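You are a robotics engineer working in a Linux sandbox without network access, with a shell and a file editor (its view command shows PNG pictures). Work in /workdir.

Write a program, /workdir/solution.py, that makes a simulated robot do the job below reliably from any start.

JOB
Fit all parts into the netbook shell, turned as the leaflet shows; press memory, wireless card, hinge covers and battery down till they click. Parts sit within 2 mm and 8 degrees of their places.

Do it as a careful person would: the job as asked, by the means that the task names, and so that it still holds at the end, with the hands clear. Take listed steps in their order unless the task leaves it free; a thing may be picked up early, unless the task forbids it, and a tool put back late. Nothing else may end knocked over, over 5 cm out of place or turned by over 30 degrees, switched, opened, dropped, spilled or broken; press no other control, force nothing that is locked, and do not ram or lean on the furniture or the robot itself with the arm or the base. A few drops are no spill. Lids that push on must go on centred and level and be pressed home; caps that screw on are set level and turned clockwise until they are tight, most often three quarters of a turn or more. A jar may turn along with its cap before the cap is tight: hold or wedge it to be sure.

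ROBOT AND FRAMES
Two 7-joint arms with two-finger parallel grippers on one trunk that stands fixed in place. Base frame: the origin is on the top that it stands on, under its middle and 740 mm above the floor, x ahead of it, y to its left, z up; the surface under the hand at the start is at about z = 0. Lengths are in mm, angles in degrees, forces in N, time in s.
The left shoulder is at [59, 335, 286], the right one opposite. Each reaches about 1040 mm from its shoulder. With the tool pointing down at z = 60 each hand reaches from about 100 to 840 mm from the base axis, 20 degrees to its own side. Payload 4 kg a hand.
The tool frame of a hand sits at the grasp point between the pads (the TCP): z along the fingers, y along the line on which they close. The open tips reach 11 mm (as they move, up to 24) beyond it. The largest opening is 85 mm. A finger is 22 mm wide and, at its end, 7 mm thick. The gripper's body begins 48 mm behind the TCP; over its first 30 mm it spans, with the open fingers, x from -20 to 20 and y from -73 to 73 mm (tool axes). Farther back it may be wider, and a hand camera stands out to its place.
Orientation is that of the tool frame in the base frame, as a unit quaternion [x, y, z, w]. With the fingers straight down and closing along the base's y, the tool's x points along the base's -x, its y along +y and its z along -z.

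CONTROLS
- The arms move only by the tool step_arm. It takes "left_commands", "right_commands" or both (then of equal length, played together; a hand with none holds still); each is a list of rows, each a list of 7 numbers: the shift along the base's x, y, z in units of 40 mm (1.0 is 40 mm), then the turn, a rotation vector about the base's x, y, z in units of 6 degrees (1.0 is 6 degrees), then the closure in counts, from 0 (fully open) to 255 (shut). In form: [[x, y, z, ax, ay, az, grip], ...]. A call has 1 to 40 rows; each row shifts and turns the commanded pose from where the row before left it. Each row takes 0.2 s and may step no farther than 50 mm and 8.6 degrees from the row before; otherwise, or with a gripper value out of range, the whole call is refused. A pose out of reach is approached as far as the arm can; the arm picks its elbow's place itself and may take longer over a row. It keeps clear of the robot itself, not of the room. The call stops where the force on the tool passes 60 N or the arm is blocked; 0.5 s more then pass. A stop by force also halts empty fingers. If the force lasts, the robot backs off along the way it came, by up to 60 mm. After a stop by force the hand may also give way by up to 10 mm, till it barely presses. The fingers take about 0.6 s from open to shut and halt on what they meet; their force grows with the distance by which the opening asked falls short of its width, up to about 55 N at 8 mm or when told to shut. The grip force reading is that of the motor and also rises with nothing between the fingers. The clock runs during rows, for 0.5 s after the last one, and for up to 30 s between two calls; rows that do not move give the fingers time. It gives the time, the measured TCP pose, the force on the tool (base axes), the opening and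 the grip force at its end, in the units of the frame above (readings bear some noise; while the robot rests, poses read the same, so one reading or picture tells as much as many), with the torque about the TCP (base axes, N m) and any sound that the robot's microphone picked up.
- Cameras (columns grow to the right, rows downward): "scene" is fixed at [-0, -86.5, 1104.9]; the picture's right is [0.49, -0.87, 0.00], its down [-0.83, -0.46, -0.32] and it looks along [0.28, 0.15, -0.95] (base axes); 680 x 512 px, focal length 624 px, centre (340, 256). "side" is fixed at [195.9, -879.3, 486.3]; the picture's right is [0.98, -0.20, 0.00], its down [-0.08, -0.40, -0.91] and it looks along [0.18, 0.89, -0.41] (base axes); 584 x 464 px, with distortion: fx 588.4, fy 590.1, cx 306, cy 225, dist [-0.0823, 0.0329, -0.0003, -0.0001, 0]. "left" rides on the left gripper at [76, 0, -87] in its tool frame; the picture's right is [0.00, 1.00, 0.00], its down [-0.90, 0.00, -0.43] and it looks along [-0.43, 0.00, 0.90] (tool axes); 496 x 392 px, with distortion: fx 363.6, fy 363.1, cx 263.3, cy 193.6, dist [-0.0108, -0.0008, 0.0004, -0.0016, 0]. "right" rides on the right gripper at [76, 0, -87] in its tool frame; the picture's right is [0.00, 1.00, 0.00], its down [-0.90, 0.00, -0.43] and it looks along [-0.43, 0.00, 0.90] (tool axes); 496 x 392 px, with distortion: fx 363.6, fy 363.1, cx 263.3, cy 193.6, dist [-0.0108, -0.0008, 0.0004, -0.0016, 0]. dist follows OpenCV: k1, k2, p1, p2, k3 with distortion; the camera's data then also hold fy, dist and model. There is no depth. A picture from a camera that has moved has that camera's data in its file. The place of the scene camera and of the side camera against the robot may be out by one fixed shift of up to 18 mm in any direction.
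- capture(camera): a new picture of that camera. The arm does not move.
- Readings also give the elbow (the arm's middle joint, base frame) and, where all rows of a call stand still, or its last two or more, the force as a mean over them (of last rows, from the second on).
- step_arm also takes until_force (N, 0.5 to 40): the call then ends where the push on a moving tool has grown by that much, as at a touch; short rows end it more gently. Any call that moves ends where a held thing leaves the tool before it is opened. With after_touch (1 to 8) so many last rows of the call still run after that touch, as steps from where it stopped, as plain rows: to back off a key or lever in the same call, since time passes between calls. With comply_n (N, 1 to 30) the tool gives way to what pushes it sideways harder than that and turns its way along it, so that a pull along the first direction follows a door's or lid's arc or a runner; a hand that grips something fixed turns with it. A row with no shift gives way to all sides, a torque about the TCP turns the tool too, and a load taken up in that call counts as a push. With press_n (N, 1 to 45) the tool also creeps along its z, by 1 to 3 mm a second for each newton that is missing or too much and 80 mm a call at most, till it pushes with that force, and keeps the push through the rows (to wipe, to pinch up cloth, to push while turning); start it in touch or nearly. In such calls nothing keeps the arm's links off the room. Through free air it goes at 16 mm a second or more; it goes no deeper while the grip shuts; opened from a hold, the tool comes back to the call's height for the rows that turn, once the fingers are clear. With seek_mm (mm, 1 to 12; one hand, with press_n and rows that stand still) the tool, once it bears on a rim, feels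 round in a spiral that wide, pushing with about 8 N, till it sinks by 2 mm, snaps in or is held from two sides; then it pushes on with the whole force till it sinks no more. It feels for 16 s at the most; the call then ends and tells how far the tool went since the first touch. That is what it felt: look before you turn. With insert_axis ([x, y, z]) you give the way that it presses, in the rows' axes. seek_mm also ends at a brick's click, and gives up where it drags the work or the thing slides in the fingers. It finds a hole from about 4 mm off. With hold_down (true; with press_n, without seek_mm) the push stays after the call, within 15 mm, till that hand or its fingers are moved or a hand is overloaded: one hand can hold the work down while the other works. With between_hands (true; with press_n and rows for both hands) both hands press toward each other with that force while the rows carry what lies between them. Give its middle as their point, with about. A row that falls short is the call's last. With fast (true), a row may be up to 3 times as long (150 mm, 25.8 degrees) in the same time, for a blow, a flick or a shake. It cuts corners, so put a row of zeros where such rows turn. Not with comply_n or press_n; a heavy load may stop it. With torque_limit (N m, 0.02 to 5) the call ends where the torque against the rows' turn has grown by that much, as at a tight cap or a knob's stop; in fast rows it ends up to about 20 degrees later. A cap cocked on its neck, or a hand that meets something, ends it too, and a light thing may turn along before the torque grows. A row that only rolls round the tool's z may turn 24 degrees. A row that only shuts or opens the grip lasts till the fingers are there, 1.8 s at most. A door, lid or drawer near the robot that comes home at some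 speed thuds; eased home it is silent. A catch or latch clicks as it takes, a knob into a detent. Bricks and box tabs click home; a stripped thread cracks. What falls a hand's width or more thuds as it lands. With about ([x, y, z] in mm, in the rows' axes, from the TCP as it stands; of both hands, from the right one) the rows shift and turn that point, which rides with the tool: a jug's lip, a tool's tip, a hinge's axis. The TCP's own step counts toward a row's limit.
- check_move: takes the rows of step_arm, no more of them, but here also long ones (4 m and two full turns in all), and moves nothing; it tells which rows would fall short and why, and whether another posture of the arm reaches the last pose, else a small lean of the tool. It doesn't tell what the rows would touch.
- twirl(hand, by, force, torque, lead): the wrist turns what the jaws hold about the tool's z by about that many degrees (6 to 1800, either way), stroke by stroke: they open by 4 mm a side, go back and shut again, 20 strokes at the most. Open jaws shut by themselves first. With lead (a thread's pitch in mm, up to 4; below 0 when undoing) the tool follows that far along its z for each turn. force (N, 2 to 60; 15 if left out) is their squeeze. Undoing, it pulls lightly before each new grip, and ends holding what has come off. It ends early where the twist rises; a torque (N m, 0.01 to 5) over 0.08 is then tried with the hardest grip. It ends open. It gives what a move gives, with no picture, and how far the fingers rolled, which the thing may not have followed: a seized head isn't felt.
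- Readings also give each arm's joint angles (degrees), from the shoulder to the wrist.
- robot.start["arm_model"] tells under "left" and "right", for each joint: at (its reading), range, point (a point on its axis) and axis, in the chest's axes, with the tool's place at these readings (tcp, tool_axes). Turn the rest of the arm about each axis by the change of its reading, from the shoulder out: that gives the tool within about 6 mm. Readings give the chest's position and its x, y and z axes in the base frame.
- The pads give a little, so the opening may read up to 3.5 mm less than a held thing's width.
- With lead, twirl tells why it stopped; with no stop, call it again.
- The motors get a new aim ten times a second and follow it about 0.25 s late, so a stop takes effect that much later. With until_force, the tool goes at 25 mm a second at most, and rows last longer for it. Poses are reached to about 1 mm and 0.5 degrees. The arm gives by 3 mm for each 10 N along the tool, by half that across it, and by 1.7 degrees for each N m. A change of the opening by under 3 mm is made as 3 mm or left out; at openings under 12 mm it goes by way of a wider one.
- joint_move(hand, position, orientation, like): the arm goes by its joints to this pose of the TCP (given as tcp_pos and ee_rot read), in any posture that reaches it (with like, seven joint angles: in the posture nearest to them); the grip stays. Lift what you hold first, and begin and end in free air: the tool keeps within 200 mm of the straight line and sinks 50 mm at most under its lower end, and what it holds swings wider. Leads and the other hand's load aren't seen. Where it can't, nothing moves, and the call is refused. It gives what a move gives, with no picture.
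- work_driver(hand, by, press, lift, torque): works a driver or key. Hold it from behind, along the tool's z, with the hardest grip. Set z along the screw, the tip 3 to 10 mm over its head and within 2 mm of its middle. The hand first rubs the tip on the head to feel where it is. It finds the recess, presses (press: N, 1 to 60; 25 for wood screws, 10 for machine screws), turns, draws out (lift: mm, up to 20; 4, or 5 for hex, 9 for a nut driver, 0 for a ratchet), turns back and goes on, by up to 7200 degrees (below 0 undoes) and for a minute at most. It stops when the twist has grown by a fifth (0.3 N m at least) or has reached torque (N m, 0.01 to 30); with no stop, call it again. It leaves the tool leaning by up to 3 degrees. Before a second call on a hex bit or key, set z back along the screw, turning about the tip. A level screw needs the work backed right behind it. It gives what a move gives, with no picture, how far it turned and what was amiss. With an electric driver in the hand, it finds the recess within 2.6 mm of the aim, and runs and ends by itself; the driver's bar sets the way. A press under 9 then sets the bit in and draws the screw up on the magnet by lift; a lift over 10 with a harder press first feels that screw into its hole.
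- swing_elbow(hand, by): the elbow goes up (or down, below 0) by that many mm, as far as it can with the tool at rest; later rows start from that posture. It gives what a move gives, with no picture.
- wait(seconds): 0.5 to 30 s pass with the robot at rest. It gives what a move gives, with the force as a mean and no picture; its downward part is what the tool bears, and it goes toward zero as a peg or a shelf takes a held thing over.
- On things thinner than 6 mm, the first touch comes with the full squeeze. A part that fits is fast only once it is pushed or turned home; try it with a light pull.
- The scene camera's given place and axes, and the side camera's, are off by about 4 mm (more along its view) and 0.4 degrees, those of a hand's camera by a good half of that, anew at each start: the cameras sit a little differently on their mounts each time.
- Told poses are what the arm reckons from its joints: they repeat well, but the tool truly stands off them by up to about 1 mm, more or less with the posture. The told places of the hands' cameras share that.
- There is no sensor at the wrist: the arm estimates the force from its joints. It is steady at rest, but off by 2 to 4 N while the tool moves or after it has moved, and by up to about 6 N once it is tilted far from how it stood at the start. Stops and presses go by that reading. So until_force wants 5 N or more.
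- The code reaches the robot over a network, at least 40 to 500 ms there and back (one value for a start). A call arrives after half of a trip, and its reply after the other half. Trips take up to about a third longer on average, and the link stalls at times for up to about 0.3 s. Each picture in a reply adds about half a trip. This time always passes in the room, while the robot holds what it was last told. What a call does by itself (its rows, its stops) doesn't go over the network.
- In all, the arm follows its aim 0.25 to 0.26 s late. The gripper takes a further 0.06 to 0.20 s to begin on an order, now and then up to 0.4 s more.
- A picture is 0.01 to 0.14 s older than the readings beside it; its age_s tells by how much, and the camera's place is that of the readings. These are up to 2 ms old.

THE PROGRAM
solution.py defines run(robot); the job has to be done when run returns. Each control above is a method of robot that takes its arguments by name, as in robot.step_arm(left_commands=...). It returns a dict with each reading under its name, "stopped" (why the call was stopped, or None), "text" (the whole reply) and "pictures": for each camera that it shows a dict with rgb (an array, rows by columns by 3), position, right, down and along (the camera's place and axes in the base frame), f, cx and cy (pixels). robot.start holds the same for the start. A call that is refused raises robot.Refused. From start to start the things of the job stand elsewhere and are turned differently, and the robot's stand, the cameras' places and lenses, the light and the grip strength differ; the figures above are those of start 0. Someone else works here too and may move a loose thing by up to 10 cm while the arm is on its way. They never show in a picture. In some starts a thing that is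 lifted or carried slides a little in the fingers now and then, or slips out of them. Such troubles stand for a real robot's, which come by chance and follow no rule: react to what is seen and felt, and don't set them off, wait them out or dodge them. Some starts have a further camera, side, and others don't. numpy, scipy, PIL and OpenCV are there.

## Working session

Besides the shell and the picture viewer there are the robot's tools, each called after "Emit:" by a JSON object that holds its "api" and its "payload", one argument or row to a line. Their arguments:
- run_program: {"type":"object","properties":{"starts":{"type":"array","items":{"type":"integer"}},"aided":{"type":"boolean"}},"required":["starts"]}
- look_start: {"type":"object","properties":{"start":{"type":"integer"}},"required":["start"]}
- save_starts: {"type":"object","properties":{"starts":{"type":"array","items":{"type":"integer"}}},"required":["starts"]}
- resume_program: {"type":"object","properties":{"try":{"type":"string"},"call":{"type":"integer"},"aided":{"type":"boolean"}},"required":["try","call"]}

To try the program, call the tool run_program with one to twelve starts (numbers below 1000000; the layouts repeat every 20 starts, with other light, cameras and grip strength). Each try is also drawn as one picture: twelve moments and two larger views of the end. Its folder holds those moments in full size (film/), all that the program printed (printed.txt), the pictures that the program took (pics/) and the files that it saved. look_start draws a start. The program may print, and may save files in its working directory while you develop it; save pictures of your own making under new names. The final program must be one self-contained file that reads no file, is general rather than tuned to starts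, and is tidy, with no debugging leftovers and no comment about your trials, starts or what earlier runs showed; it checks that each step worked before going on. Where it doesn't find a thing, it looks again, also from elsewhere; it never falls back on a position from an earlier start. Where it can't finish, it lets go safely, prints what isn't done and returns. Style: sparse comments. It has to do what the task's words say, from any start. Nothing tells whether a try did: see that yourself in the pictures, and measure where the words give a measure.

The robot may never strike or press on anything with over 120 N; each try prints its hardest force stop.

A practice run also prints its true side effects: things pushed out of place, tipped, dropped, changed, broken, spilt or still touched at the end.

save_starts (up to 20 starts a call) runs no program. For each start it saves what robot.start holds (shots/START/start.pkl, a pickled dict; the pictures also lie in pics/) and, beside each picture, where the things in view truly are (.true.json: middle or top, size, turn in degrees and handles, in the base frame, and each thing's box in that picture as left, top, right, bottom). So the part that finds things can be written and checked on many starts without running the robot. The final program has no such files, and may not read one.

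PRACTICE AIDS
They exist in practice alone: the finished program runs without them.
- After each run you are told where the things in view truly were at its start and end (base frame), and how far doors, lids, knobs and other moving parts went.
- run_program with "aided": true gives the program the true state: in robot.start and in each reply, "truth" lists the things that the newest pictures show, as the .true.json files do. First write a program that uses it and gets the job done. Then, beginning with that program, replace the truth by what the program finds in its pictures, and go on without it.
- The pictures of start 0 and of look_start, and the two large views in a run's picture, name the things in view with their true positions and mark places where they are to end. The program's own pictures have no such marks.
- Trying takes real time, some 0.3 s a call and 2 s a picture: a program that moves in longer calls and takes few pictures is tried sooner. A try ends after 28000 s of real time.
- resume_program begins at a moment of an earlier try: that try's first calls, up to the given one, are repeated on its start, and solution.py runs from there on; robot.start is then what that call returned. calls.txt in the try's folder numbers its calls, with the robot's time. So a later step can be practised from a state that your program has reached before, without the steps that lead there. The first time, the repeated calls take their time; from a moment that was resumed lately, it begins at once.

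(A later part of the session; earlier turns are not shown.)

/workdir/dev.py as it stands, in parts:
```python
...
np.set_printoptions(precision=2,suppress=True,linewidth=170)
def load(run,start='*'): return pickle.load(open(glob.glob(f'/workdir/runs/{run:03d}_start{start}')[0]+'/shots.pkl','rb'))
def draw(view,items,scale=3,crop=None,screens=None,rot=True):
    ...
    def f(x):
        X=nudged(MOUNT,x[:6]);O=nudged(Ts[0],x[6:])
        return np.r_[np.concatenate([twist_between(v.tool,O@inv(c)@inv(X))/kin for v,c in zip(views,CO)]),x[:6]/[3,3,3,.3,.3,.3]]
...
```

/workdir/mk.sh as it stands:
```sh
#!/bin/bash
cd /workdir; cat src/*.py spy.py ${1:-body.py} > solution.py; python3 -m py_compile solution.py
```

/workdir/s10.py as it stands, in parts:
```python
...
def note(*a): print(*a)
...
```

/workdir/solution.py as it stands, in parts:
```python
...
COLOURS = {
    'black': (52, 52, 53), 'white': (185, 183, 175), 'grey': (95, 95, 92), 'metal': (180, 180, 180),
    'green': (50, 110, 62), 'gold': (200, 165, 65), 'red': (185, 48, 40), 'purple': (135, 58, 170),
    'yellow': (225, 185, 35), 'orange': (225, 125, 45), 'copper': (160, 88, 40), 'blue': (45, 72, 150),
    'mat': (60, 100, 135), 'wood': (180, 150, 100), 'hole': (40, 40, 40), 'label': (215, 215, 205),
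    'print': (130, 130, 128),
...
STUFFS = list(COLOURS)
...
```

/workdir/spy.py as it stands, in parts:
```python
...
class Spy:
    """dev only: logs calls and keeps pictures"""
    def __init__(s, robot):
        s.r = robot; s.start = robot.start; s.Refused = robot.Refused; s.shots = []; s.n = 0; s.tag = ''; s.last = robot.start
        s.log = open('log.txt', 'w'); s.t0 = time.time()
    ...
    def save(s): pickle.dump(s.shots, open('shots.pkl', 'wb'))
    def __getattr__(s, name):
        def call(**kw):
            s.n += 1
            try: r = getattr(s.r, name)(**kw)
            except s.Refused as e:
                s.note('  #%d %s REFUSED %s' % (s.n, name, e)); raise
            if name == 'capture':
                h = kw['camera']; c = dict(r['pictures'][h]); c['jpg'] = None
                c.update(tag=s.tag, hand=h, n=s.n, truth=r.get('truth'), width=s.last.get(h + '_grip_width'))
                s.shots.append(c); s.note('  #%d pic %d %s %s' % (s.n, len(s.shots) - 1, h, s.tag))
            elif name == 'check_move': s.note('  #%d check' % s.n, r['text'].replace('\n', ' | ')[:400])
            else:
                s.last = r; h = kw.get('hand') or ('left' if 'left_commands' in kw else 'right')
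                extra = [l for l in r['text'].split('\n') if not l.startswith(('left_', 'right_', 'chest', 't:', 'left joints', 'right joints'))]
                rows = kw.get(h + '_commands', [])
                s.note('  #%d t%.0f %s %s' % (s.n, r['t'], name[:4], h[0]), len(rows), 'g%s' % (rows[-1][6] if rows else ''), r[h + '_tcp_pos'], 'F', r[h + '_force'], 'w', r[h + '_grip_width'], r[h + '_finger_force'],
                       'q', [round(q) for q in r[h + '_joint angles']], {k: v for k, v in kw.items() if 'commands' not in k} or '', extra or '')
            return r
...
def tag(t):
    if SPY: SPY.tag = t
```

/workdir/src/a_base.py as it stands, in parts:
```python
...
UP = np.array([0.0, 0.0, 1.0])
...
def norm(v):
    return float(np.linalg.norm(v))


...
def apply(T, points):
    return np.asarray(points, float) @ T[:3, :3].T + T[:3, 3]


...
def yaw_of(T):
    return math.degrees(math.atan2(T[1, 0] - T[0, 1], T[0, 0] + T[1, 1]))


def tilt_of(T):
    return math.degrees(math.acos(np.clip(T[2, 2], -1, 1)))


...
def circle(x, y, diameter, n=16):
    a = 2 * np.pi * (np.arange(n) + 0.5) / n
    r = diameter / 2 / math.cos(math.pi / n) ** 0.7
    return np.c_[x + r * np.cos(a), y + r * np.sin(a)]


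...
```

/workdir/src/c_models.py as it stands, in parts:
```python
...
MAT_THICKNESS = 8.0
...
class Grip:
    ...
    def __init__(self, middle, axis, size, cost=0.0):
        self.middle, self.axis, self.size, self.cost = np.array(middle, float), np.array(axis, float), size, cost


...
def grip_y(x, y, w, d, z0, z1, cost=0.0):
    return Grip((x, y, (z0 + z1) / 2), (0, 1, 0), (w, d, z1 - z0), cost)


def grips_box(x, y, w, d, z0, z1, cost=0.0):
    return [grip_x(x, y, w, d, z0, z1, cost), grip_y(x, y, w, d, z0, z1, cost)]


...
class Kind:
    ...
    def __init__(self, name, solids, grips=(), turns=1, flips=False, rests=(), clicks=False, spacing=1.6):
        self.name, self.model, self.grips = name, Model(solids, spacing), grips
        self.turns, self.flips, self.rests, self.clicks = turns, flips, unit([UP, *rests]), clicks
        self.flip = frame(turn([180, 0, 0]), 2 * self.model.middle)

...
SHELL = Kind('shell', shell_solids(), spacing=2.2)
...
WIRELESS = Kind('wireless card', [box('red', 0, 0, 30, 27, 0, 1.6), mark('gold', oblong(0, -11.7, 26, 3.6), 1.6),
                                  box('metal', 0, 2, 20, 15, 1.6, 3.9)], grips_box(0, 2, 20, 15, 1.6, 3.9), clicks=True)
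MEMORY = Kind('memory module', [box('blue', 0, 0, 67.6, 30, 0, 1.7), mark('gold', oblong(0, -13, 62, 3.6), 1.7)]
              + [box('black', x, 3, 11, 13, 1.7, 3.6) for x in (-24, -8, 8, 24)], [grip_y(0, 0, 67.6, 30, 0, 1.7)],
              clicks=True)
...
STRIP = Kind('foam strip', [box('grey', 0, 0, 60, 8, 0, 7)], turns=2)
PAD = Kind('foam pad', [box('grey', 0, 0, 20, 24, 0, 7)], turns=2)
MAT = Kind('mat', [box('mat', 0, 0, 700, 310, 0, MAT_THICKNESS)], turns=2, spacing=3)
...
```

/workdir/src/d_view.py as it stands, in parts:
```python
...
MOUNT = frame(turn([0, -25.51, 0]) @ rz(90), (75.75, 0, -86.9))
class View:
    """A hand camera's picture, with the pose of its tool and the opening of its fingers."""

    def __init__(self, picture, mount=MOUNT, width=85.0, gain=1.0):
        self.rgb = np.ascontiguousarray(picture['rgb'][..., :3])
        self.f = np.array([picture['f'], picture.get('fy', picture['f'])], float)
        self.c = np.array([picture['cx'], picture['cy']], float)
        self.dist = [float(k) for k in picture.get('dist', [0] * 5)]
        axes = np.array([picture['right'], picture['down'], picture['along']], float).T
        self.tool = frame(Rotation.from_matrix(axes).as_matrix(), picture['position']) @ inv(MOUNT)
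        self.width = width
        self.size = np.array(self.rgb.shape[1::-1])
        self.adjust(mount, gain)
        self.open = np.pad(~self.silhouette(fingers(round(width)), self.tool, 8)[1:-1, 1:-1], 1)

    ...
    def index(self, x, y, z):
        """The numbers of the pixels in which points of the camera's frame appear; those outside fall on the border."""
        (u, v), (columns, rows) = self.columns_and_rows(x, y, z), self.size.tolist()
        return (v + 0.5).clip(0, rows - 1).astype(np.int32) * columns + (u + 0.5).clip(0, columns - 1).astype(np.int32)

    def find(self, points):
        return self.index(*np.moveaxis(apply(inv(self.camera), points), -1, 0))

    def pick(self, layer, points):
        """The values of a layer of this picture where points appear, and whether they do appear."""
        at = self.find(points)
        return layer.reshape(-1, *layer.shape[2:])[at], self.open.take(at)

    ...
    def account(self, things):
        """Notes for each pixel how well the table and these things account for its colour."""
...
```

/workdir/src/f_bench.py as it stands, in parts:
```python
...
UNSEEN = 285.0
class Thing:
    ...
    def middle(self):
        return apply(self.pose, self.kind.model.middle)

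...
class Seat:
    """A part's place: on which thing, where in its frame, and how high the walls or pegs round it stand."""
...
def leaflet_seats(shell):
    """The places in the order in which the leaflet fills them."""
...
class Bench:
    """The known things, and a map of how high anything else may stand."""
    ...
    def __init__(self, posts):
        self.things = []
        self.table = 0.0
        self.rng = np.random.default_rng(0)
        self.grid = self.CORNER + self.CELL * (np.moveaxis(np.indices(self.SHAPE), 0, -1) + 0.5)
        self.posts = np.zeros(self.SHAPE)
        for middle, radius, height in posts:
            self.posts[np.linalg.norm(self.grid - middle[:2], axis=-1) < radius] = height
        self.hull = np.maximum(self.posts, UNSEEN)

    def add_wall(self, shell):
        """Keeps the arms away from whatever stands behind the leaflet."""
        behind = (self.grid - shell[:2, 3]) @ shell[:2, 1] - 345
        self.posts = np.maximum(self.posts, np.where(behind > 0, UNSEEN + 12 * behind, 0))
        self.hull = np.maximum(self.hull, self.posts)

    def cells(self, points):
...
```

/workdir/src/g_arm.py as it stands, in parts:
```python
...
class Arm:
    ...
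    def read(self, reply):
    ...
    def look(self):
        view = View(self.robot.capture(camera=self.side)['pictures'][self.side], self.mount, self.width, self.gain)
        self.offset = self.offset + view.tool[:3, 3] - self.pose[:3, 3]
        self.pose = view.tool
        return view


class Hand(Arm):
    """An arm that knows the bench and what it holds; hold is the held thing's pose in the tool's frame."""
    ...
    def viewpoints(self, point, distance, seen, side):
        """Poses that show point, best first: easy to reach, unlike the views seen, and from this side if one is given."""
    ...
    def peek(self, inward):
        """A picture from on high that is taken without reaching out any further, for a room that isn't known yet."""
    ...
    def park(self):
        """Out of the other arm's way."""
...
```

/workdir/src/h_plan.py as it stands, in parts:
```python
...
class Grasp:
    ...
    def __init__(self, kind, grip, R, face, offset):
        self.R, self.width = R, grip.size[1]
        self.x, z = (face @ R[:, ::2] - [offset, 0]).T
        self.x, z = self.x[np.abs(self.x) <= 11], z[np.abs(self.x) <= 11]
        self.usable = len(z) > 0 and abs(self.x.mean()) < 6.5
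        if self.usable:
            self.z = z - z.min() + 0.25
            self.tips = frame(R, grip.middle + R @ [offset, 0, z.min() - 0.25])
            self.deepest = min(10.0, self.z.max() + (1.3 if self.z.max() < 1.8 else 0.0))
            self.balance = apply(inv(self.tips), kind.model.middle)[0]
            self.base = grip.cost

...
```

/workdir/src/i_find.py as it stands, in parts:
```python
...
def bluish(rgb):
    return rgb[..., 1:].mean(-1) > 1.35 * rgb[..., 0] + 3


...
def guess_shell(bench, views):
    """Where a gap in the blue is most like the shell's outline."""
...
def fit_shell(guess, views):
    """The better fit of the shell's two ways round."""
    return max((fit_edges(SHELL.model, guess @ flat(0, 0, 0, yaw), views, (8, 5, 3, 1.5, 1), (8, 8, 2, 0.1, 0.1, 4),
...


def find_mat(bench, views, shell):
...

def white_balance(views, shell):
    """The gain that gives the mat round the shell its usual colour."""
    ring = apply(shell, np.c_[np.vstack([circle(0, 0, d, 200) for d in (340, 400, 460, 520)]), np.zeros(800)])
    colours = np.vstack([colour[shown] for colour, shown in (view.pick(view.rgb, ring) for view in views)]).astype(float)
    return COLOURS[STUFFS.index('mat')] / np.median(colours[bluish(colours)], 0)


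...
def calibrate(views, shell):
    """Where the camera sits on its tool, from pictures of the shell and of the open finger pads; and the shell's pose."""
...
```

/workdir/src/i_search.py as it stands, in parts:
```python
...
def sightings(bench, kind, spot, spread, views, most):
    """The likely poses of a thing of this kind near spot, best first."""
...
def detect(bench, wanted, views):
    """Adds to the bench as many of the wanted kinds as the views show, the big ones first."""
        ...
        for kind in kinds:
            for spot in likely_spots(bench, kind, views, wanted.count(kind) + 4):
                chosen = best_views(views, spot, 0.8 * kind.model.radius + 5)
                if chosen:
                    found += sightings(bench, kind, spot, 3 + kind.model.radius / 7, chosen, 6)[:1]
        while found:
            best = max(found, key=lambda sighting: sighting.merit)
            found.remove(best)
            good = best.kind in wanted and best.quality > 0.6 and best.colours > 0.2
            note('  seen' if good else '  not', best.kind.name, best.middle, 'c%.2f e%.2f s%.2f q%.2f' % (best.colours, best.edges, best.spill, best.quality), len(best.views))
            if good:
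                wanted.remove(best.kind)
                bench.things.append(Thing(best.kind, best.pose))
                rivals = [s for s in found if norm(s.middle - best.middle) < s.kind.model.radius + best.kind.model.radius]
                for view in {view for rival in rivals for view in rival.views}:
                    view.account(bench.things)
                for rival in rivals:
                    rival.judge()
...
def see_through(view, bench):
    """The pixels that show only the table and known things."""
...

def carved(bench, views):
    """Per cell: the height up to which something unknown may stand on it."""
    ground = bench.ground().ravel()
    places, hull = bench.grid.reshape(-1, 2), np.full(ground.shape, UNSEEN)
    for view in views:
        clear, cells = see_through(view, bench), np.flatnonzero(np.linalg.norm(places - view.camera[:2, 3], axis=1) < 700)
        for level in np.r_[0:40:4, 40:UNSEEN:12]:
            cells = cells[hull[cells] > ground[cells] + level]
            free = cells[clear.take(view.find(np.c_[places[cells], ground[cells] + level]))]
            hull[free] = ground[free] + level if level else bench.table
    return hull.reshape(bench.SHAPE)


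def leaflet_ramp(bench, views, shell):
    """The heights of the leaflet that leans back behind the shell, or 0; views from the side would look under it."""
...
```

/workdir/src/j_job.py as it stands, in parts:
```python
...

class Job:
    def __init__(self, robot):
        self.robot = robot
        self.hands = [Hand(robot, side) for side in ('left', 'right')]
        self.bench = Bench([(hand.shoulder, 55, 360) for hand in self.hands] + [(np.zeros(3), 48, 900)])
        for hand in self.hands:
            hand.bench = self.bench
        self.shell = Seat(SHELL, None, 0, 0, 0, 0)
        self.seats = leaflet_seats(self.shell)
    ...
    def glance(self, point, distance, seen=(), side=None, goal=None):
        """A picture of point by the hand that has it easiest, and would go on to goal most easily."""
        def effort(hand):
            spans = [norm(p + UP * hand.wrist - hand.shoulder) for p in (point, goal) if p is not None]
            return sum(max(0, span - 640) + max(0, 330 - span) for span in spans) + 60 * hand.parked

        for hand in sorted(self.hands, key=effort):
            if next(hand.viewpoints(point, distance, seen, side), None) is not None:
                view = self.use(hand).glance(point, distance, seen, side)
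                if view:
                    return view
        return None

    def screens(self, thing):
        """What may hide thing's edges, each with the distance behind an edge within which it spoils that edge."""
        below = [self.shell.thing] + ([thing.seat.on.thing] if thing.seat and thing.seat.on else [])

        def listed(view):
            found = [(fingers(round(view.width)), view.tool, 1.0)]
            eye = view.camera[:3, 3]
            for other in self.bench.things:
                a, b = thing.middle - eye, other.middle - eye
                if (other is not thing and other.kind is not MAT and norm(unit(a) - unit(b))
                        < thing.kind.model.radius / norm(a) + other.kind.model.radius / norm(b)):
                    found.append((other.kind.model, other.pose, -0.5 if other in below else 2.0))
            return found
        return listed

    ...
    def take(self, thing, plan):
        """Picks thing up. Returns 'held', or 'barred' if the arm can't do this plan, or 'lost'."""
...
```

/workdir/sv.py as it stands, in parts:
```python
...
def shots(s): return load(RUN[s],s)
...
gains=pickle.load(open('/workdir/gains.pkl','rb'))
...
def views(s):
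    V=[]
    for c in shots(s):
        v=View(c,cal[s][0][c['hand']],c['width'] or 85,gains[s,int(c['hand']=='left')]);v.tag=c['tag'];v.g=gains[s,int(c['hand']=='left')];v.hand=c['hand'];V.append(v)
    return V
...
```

```bash
cd /workdir && python3 - <<'E'
import re
def sub(f,a,b,n=1):
    s=open(f).read(); assert a in s,(f,a); open(f,'w').write(s.replace(a,b) if n==0 else s.replace(a,b,n))
sub('src/c_models.py',"grips_box(0, 2, 20, 15, 1.6, 3.9), clicks=True)","grips_box(0, 0, 30, 27, 0, 3.6), clicks=True)")
sub('src/c_models.py',"[grip_y(0, 0, 67.6, 30, 0, 1.7)]","[grip_y(0, 0, 67.6, 30, -1.2, 3.6)]")
sub('src/h_plan.py',"self.deepest = min(10.0, self.z.max() + (1.3 if self.z.max() < 1.8 else 0.0))","self.deepest = min(10.0, self.z.max() + 0.25)")
sub('src/f_bench.py','''        self.hull = np.maximum(self.posts, UNSEEN)

    def add_wall(self, shell):
        """Keeps the arms away from whatever stands behind the leaflet."""
        behind = (self.grid - shell[:2, 3]) @ shell[:2, 1] - 345
        self.posts = np.maximum(self.posts, np.where(behind > 0, UNSEEN + 12 * behind, 0))
        self.hull = np.maximum(self.hull, self.posts)
''','''        self.barred = self.posts
        self.hull = np.maximum(self.posts, UNSEEN)

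    def place_wall(self, shell):
        """Keeps the arms away from whatever stands behind the leaflet."""
        behind = (self.grid - shell[:2, 3]) @ shell[:2, 1] * np.sign(shell[:2, 1] @ shell[:2, 3]) - 345
        self.barred = np.maximum(self.posts, np.where(behind > 0, UNSEEN + 12 * behind, 0))
        self.hull = np.maximum(self.barred, UNSEEN)

    def loose(self):
        return [thing for thing in self.things if thing.kind.grips and not thing.seat]
''')
sub('src/f_bench.py',"        self.things = []\n        self.table","        self.things = []\n        self.mistaken = []\n        self.table")
sub('src/d_view.py','''    def __init__(self, picture, mount=MOUNT, width=85.0, gain=1.0):
''','''    def __init__(self, picture, side, mount, width, gain):
        self.side = side
''')
sub('src/g_arm.py',"['pictures'][self.side], self.mount,","['pictures'][self.side], self.side, self.mount,")
sub('sv.py',"View(c,cal","View(c,c['hand'],cal")
sub('src/i_find.py','''def white_balance(views, shell):
    """The gain that gives the mat round the shell its usual colour."""
    ring = apply(shell, np.c_[np.vstack([circle(0, 0, d, 200) for d in (340, 400, 460, 520)]), np.zeros(800)])
    colours = np.vstack([colour[shown] for colour, shown in (view.pick(view.rgb, ring) for view in views)]).astype(float)
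    return COLOURS[STUFFS.index('mat')] / np.median(colours[bluish(colours)], 0)
''','''def white_balance(views):
    """The gain that gives the mat its usual colour."""
    colours = np.array([view.rgb[::4, ::4] for view in views], float).reshape(-1, 3)
    colours = colours[bluish(colours) & (colours[:, 2] > 50)]
    return COLOURS[STUFFS.index('mat')] / np.median(colours, 0) if len(colours) > 300 else 1.0
''')
sub('src/i_search.py',"""            good = best.kind in wanted and best.quality > 0.6 and best.colours > 0.2
""","""            good = best.kind in wanted and best.quality > 0.6 and best.colours > 0.2 and not any(
                kind is best.kind and norm(spot - best.middle) < 15 for kind, spot in bench.mistaken)
""")
sub('spy.py',"c = dict(r['pictures'][h]); c['jpg'] = None","c = dict(r['pictures'][h]); c['rgb'] = None\n                if s.job: c.update(things=[(t.kind.name, t.pose, bool(t.seat)) for t in s.job.bench.things], cal={a.side: (a.mount, a.gain) for a in s.job.hands}, hold=[(a.held.kind.name, a.hold) for a in s.job.hands if a.held], table=s.job.bench.table)")
sub('spy.py',"s.tag = '';","s.tag = ''; s.job = None;")
sub('dev.py',"def load(run,start='*'): return pickle.load(open(glob.glob(f'/workdir/runs/{run:03d}_start{start}')[0]+'/shots.pkl','rb'))","""def load(run,start='*',only=None):
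    d=glob.glob(f'/workdir/runs/{run:03d}_start{start}')[0];S=pickle.load(open(d+'/shots.pkl','rb'))
    P=sorted((f for f in glob.glob(d+'/pics/*.png') if not f.split('/')[-1].startswith('000')),key=lambda f:int(f.split('/')[-1].split('_')[0]))
    for k,c in enumerate(S):
        if c['rgb'] is None and (only is None or k in only): c['rgb']=cv2.imread(P[k])[:,:,::-1].copy()
    return S""")
E
python3 - <<'E'
from sv import *
out=[]
for s in range(20):
    V=views(s)
    for h in ('right','left'):
        a=white_balance([v for v in V if v.hand==h and v.tag!='calib']);b=white_balance([v for v in V if v.hand==h]);g=gains[s,int(h=='left')]
        out.append(np.r_[a/g*np.ones(3),b/g])
out=np.array(out);print(out.min(0),out.max(0),np.median(out,0))
c=shots(2)[0];im=cv2.imread('runs/011_start2/pics/003_left.png')[:,:,::-1];print(np.abs(im.astype(int)-c['rgb']).max())
E
```

```text
[0.96 0.95 0.95 1.01 0.98 0.97] [1.08 1.08 1.07 1.05 1.03 1.03] [1.02 1.01 1.   1.03 1.02 1.01]
0
```

```bash
cd /workdir && awk '/===== hinge cover/{c++} c==1' runs/008_start0/log.txt | grep -v "check\| pic " | sed 's/q \[[^]]*\]//' | cut -c1-260 | sed -n 8,75p
```

```text
  #427 t681 step r 5 g175 [118.8, 120.6, 61.5] F [2.3, 0.3, 1.5] w 26.9 0.0   
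pregrasp s0.74 n102 [-0.37  0.96 -0.4   2.43  1.72  1.7 ]
all s0.55 n302 [-0.27  0.72 -0.03  2.7   1.31  0.99]
  #430 t683 step r 5 g175 [118.3, 121.5, 36.2] F [3.3, 0.4, 1.2] w 26.9 0.2   
  #431 t685 step r 5 g175 [118.0, 122.2, 36.9] F [1.7, 0.0, 0.3] w 26.9 0.0   
  #432 t687 step r 5 g175 [117.0, 122.4, 30.6] F [2.4, 0.2, 2.1] w 26.9 0.1  {'until_force': 8} 
at grasp [-0.04 -0.28  0.11 -0.17 -0.38 -0.  ]
  #433 t689 step r 1 g217 [117.0, 122.5, 30.7] F [2.1, -0.2, 1.5] w 19.2 32.6   
  #434 t690 step r 1 g217 [117.0, 122.5, 30.7] F [1.9, -0.4, 1.7] w 19.2 32.6   
  #435 t692 step r 7 g217 [116.5, 122.3, 78.1] F [1.9, 0.0, 0.3] w 19.2 32.3   
take held
  #437 t695 step r 10 g217 [416.2, 115.9, 76.9] F [0.3, -0.8, 2.6] w 19.2 32.6   
in hand s0.42 n49 [ 0.04  1.38 -0.09  1.96  0.02 -0.09]
shell s0.68 n500 [ 0.59 -0.64 -0.03 -0.    0.01 -0.09]
base s0.51 n140 [ 0.06  0.2  -0.01 -0.    0.02  0.26]
  #439 t698 step r 3 g217 [414.6, 114.0, 62.4] F [2.3, 0.0, 1.5] w 19.2 32.2   
in hand s0.61 n48 [-0.01  0.29 -0.16  2.37  0.11 -0.18]
shell s0.73 n453 [ 0.16  0.03 -0.12 -0.   -0.    0.03]
base s0.51 n95 [ 0.14  0.26  0.   -0.   -0.01  0.02]
off [-0.01 -0.45 -0.05] [0.43 0.58 0.44]
  #441 t700 step r 5 g217 [413.9, 113.8, 62.8] F [2.7, 1.2, 1.1] w 19.2 32.5   
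in hand s0.61 n49 [-0.02  0.09 -0.04  0.61  0.12 -0.19]
shell s0.73 n443 [ 0.03 -0.18 -0.03 -0.    0.   -0.  ]
base s0.55 n94 [-0.07 -0.15 -0.03  0.01 -0.01 -0.18]
off [ 0.16 -0.1   0.53] [0.29 0.12 0.64]
  #443 t702 step r 12 g217 [414.2, 114.6, 60.9] F [2.2, 0.0, 1.1] w 19.2 32.2  {'until_force': 9} ["stopped in row 5 (right hand): the force on the tool changed by as much as was asked; the commanded pose now lies on the row's line, as far along as the tool go
down [ 0.77  0.66 15.65] [2.2 0.  1.1]
in hand s0.65 n49 [-0.03  0.06 -0.03  0.59  0.18 -0.27]
  #445 t705 step r 7 g217 [413.8, 114.5, 63.3] F [1.6, 0.6, 0.6] w 19.2 32.0   
in hand s0.64 n48 [-0.01  0.11 -0.04  0.49  0.11 -0.17]
shell s0.71 n443 [-0.16 -0.03  0.05 -0.    0.01 -0.05]
base s0.52 n94 [ 0.15  0.17 -0.    0.   -0.   -0.24]
off [0.28 0.31 0.75] [0.48 0.32 0.92]
  #447 t708 step r 5 g217 [413.1, 113.8, 62.6] F [0.9, 0.5, 0.6] w 19.2 32.8   
in hand s0.66 n49 [-0.02 -0.01 -0.02  0.3   0.13 -0.2 ]
shell s0.76 n441 [ 0.05 -0.07 -0.04 -0.    0.    0.04]
base s0.55 n92 [ 0.02  0.26  0.01 -0.   -0.   -0.06]
off [ 0.29 -0.39  0.21] [0.32 0.43 0.25]
  #449 t710 step r 5 g217 [412.2, 114.3, 61.9] F [1.8, 0.3, 0.4] w 19.2 32.2   
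in hand s0.66 n49 [-0.02  0.06 -0.02  0.27  0.1  -0.11]
shell s0.76 n434 [ 0.12 -0.   -0.03 -0.    0.   -0.02]
base s0.60 n92 [ 0.03  0.18 -0.01  0.   -0.    0.16]
off [-0.18  0.05 -0.27] [0.29 0.14 0.36]
  #451 t713 step r 12 g217 [412.3, 114.4, 52.9] F [2.5, -0.8, 1.9] w 19.2 31.9  {'until_force': 9} ["stopped in row 10 (right hand): the force on the tool changed by as much as was asked; the commanded pose now lies on the row's line, as far along as the tool 
down [0.05 0.27 7.73] [ 2.5 -0.8  1.9]
in hand s0.52 n49 [-0.02 -0.03  0.   -0.01  0.07 -0.07]
  #453 t716 step r 6 g217 [412.5, 114.4, 62.9] F [1.5, 1.3, 1.0] w 19.2 32.2   
in hand s0.63 n49 [ 0.01 -0.07  0.01 -0.14  0.06 -0.08]
shell s0.75 n432 [ 0.1   0.49  0.03 -0.    0.01 -0.14]
base s0.58 n95 [-0.15 -0.09 -0.03  0.01 -0.02  0.28]
off [-0.76  0.71  0.69] [0.77 0.73 0.71]
  #455 t718 step r 5 g217 [413.6, 114.0, 62.1] F [2.1, 1.4, 2.6] w 19.2 32.4   
in hand s0.67 n49 [-0.02  0.02  0.   -0.01  0.05 -0.04]
shell s0.73 n434 [-0.26 -0.05 -0.01 -0.    0.    0.03]
base s0.62 n89 [-0.11 -0.09 -0.01  0.   -0.01  0.12]
off [ 0.32  0.28 -0.22] [0.46 0.37 0.28]
  #457 t721 step r 5 g217 [413.1, 114.0, 62.0] F [2.4, 1.0, 1.7] w 19.2 32.4   
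in hand s0.67 n50 [-0.06  0.06 -0.02  0.11  0.06 -0.02]
shell s0.76 n426 [ 0.17 -0.13  0.   -0.    0.01 -0.04]
base s0.60 n92 [ 0.1   0.08 -0.02  0.   -0.    0.09]
off [-0.34  0.09 -0.17] [0.44 0.17 0.23]
  #459 t723 step r 5 g217 [413.4, 113.1, 62.4] F [1.9, 0.0, 1.6] w 19.2 32.5   
in hand s0.66 n51 [-0.15 -0.02 -0.02 -0.08  0.09 -0.05]
shell s0.74 n431 [-0.1   0.26 -0.04 -0.    0.    0.02]
base s0.60 n91 [-0.14 -0.05 -0.01  0.   -0.   -0.01]
off [ 0.25 -0.6   0.26] [0.37 0.66 0.38]
  #461 t726 step r 5 g217 [413.5, 113.8, 61.9] F [2.9, -0.5, 0.4] w 19.2 32.5   
in hand s0.70 n52 [-0.15 -0.01 -0.02 -0.14  0.07 -0.  ]
```

```bash
cd /workdir && git init -q 2>/dev/null; mkdir -p old && cp src/j_job.py old/j_job_v1.py && mv src/j_job.py src/k_job.py && python3 - <<'E'
def sub(f,a,b,n=1):
    s=open(f).read(); assert a in s,(f,a); open(f,'w').write(s.replace(a,b) if n==0 else s.replace(a,b,n))
sub('src/i_search.py','''def carved(bench, views):
    """Per cell: the height up to which something unknown may stand on it."""
    ground = bench.ground().ravel()
    places, hull = bench.grid.reshape(-1, 2), np.full(ground.shape, UNSEEN)
    for view in views:
        clear, cells = see_through(view, bench), np.flatnonzero(np.linalg.norm(places - view.camera[:2, 3], axis=1) < 700)
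''','''def carved(bench, views, reach=700):
    """Per cell: the height up to which something unknown may stand on it."""
    ground = bench.ground().ravel()
    places, hull = bench.grid.reshape(-1, 2), np.full(ground.shape, UNSEEN)
    for view in views:
        clear, cells = see_through(view, bench), np.flatnonzero(np.linalg.norm(places - view.camera[:2, 3], axis=1) < reach)
''')
E
cat > src/j_scout.py <<'E'


# ---------------------------------------------------------------- looking round

class Stuck(Exception):
    """The job can't go on."""


class Scout:
    """Finds out, with the cameras of both hands, where everything is."""

    def __init__(self, robot):
        self.hands = [Hand(robot, side) for side in ('left', 'right')]
        self.bench = Bench([(hand.shoulder, 55, 360) for hand in self.hands] + [(np.zeros(3), 48, 900)])
        for hand in self.hands:
            hand.bench = self.bench
        self.shell = Seat(SHELL, None, 0, 0, 0, 0)
        self.seats = leaflet_seats(self.shell)

    def use(self, hand):
        for other in self.hands:
            if other is not hand:
                other.park()
        return hand

    def glance(self, point, distance, seen=(), side=None, goal=None):
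        """A picture of point by the hand that has it easiest, and would go on to goal most easily."""
        def effort(hand):
            spans = [norm(p + UP * hand.wrist - hand.shoulder) for p in (point, goal) if p is not None]
            return sum(max(0, span - 640) + max(0, 330 - span) for span in spans) + 60 * hand.parked

        for hand in sorted(self.hands, key=effort):
            if next(hand.viewpoints(point, distance, seen, side), None) is not None:
                view = self.use(hand).glance(point, distance, seen, side)
                if view:
                    return view
        return None

    def find_shell(self):
        views = []
        for inward in (20, 70, -30, 110):
            tag('first')
            views += filter(None, [hand.peek(inward) for hand in self.hands])
            fit = fit_shell(guess_shell(self.bench, views), views)
            note('guess', fit.score, fit.pose[:3, 3], yaw_of(fit.pose))
            if fit.score > 0.3:
                self.bench.place_wall(fit.pose)
                tag('over')
                view = self.glance(fit.pose[:3, 3], 420, side=UP)
                if view:
                    views.append(view)
                    fit = fit_shell(guess_shell(self.bench, [view]), [view])
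                    note('over', fit.score, fit.pose[:3, 3], yaw_of(fit.pose))
                    if fit.score > 0.42:
                        return fit.pose, views
        raise Stuck('the shell is not to be seen')

    def sweep(self, columns=(-330, -110, 110, 330), rows=(-250, -60, 120)):
        """Pictures from above of a grid of places round the shell."""
        places = apply(self.shell.thing.pose, [[x, y, 0] for x in columns for y in rows])
        views = []
        tag('survey')
        for hand in sorted(self.hands, key=lambda hand: hand.parked):
            own = [p for p in places if hand is min(self.hands, key=lambda arm: abs(norm((p - arm.shoulder)[:2]) - 400))]
            while own:
                own.sort(key=lambda p: -norm(p - hand.pose[:3, 3]))
                views.append(self.use(hand).glance(own.pop(), 420, side=UP))
        return [view for view in views if view]

    def adjust(self, views):
        """Brings the pictures in line with what is known of their cameras by now."""
        for hand in self.hands:
            own = [view for view in views if view.side == hand.side]
            hand.gain = white_balance(own)
            for view in own:
                view.adjust(hand.mount, hand.gain)

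    def chart(self, views):
        ramp = leaflet_ramp(self.bench, views, self.shell.thing.pose)
        self.bench.hull = np.maximum(self.bench.barred, np.where(ramp > 0, ramp, carved(self.bench, views)))

    def chart_near(self, thing, views):
        """Renews the map of low unknown things round thing."""
        bench, ground = self.bench, self.bench.ground()
        near = np.linalg.norm(bench.grid - thing.middle[:2], axis=-1) < thing.kind.model.radius + 40
        near &= ndimage.maximum_filter(bench.hull, 5) < bench.table + 45
        near &= sum(view.open.take(view.find(np.dstack([bench.grid, ground]))) for view in views) >= 2
        bench.hull = np.where(near, np.minimum(carved(bench, views, 300), ground + 20), bench.hull)

    def survey(self):
        bench = self.bench
        pose, views = self.find_shell()
        shell = self.shell.thing = Thing(SHELL, pose)
        bench.things = [shell]
        views += self.sweep()
        self.adjust(views)
        mat = Thing(MAT, find_mat(bench, views, pose))
        bench.things.append(mat)
        self.chart(views)
        for hand in sorted(self.hands, key=lambda hand: hand.parked):
            seen = []
            tag('calib')
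            for _ in range(4):
                seen += filter(None, [self.use(hand).glance(shell.middle, 290, seen)])
            if seen:
                hand.mount, shell.pose = calibrate(seen, shell.pose)
            views += seen
        bench.table = shell.pose[2, 3] - MAT_THICKNESS
        self.adjust(views)
        mat.pose = find_mat(bench, views, shell.pose)
        detect(bench, [seat.kind for seat in self.seats] + [STRIP, STRIP, PAD], views)
        self.chart(views)

    def study(self, thing, views, spread):
        """The likely poses of a loose thing in these pictures, best first."""
        self.bench.things.remove(thing)
        for view in views:
            view.account(self.bench.things)
        found = sightings(self.bench, thing.kind, thing.middle, spread, views, 10)
        self.bench.things.append(thing)
        return found

    def inspect(self, thing, goal=None):
        """Looks at a loose thing from close by until its pose is plain; returns the pictures."""
        views = []
        tag('inspect ' + thing.kind.name)
        for _ in range(3):
            views += filter(None, [self.glance(thing.middle, 150 + thing.kind.model.radius, views, goal=goal)])
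        if views:
            found = self.study(thing, views, 3)
            note('study', thing.kind.name, len(views), [(s.middle.round(1), round(tilt_of(s.pose)), round(s.quality, 2)) for s in found[:3]])
            if found and found[0].quality > 0.6:
                thing.pose = found[0].pose
        return views
E
python3 - <<'E'
s=open('/workdir/src/k_job.py').read()
a=s.index('class Job:');b=s.index('    def screens(self, thing):')
open('/workdir/src/k_job.py','w').write(s[:a]+'class Job(Scout):\n'+s[b:])
E
cat > body_close.py <<'E'
import traceback
def run(robot):
    global SPY
    SPY=robot=Spy(robot)
    try:
        j=robot.job=Job(robot);j.survey();b=j.bench
        pickle.dump((b.hull,b.table,[(t.kind.name,t.pose) for t in b.things]),open('bench.pkl','wb'))
        todo=b.loose();print(len(todo))
        while todo:
            h=min(j.hands,key=lambda h:h.parked);todo.sort(key=lambda t:-norm(t.middle-h.pose[:3,3]));j.inspect(todo.pop())
    except Exception: note(traceback.format_exc());print('EXC')
    finally: robot.save()
E
./mk.sh body_close.py
```

```text
(no output)
```

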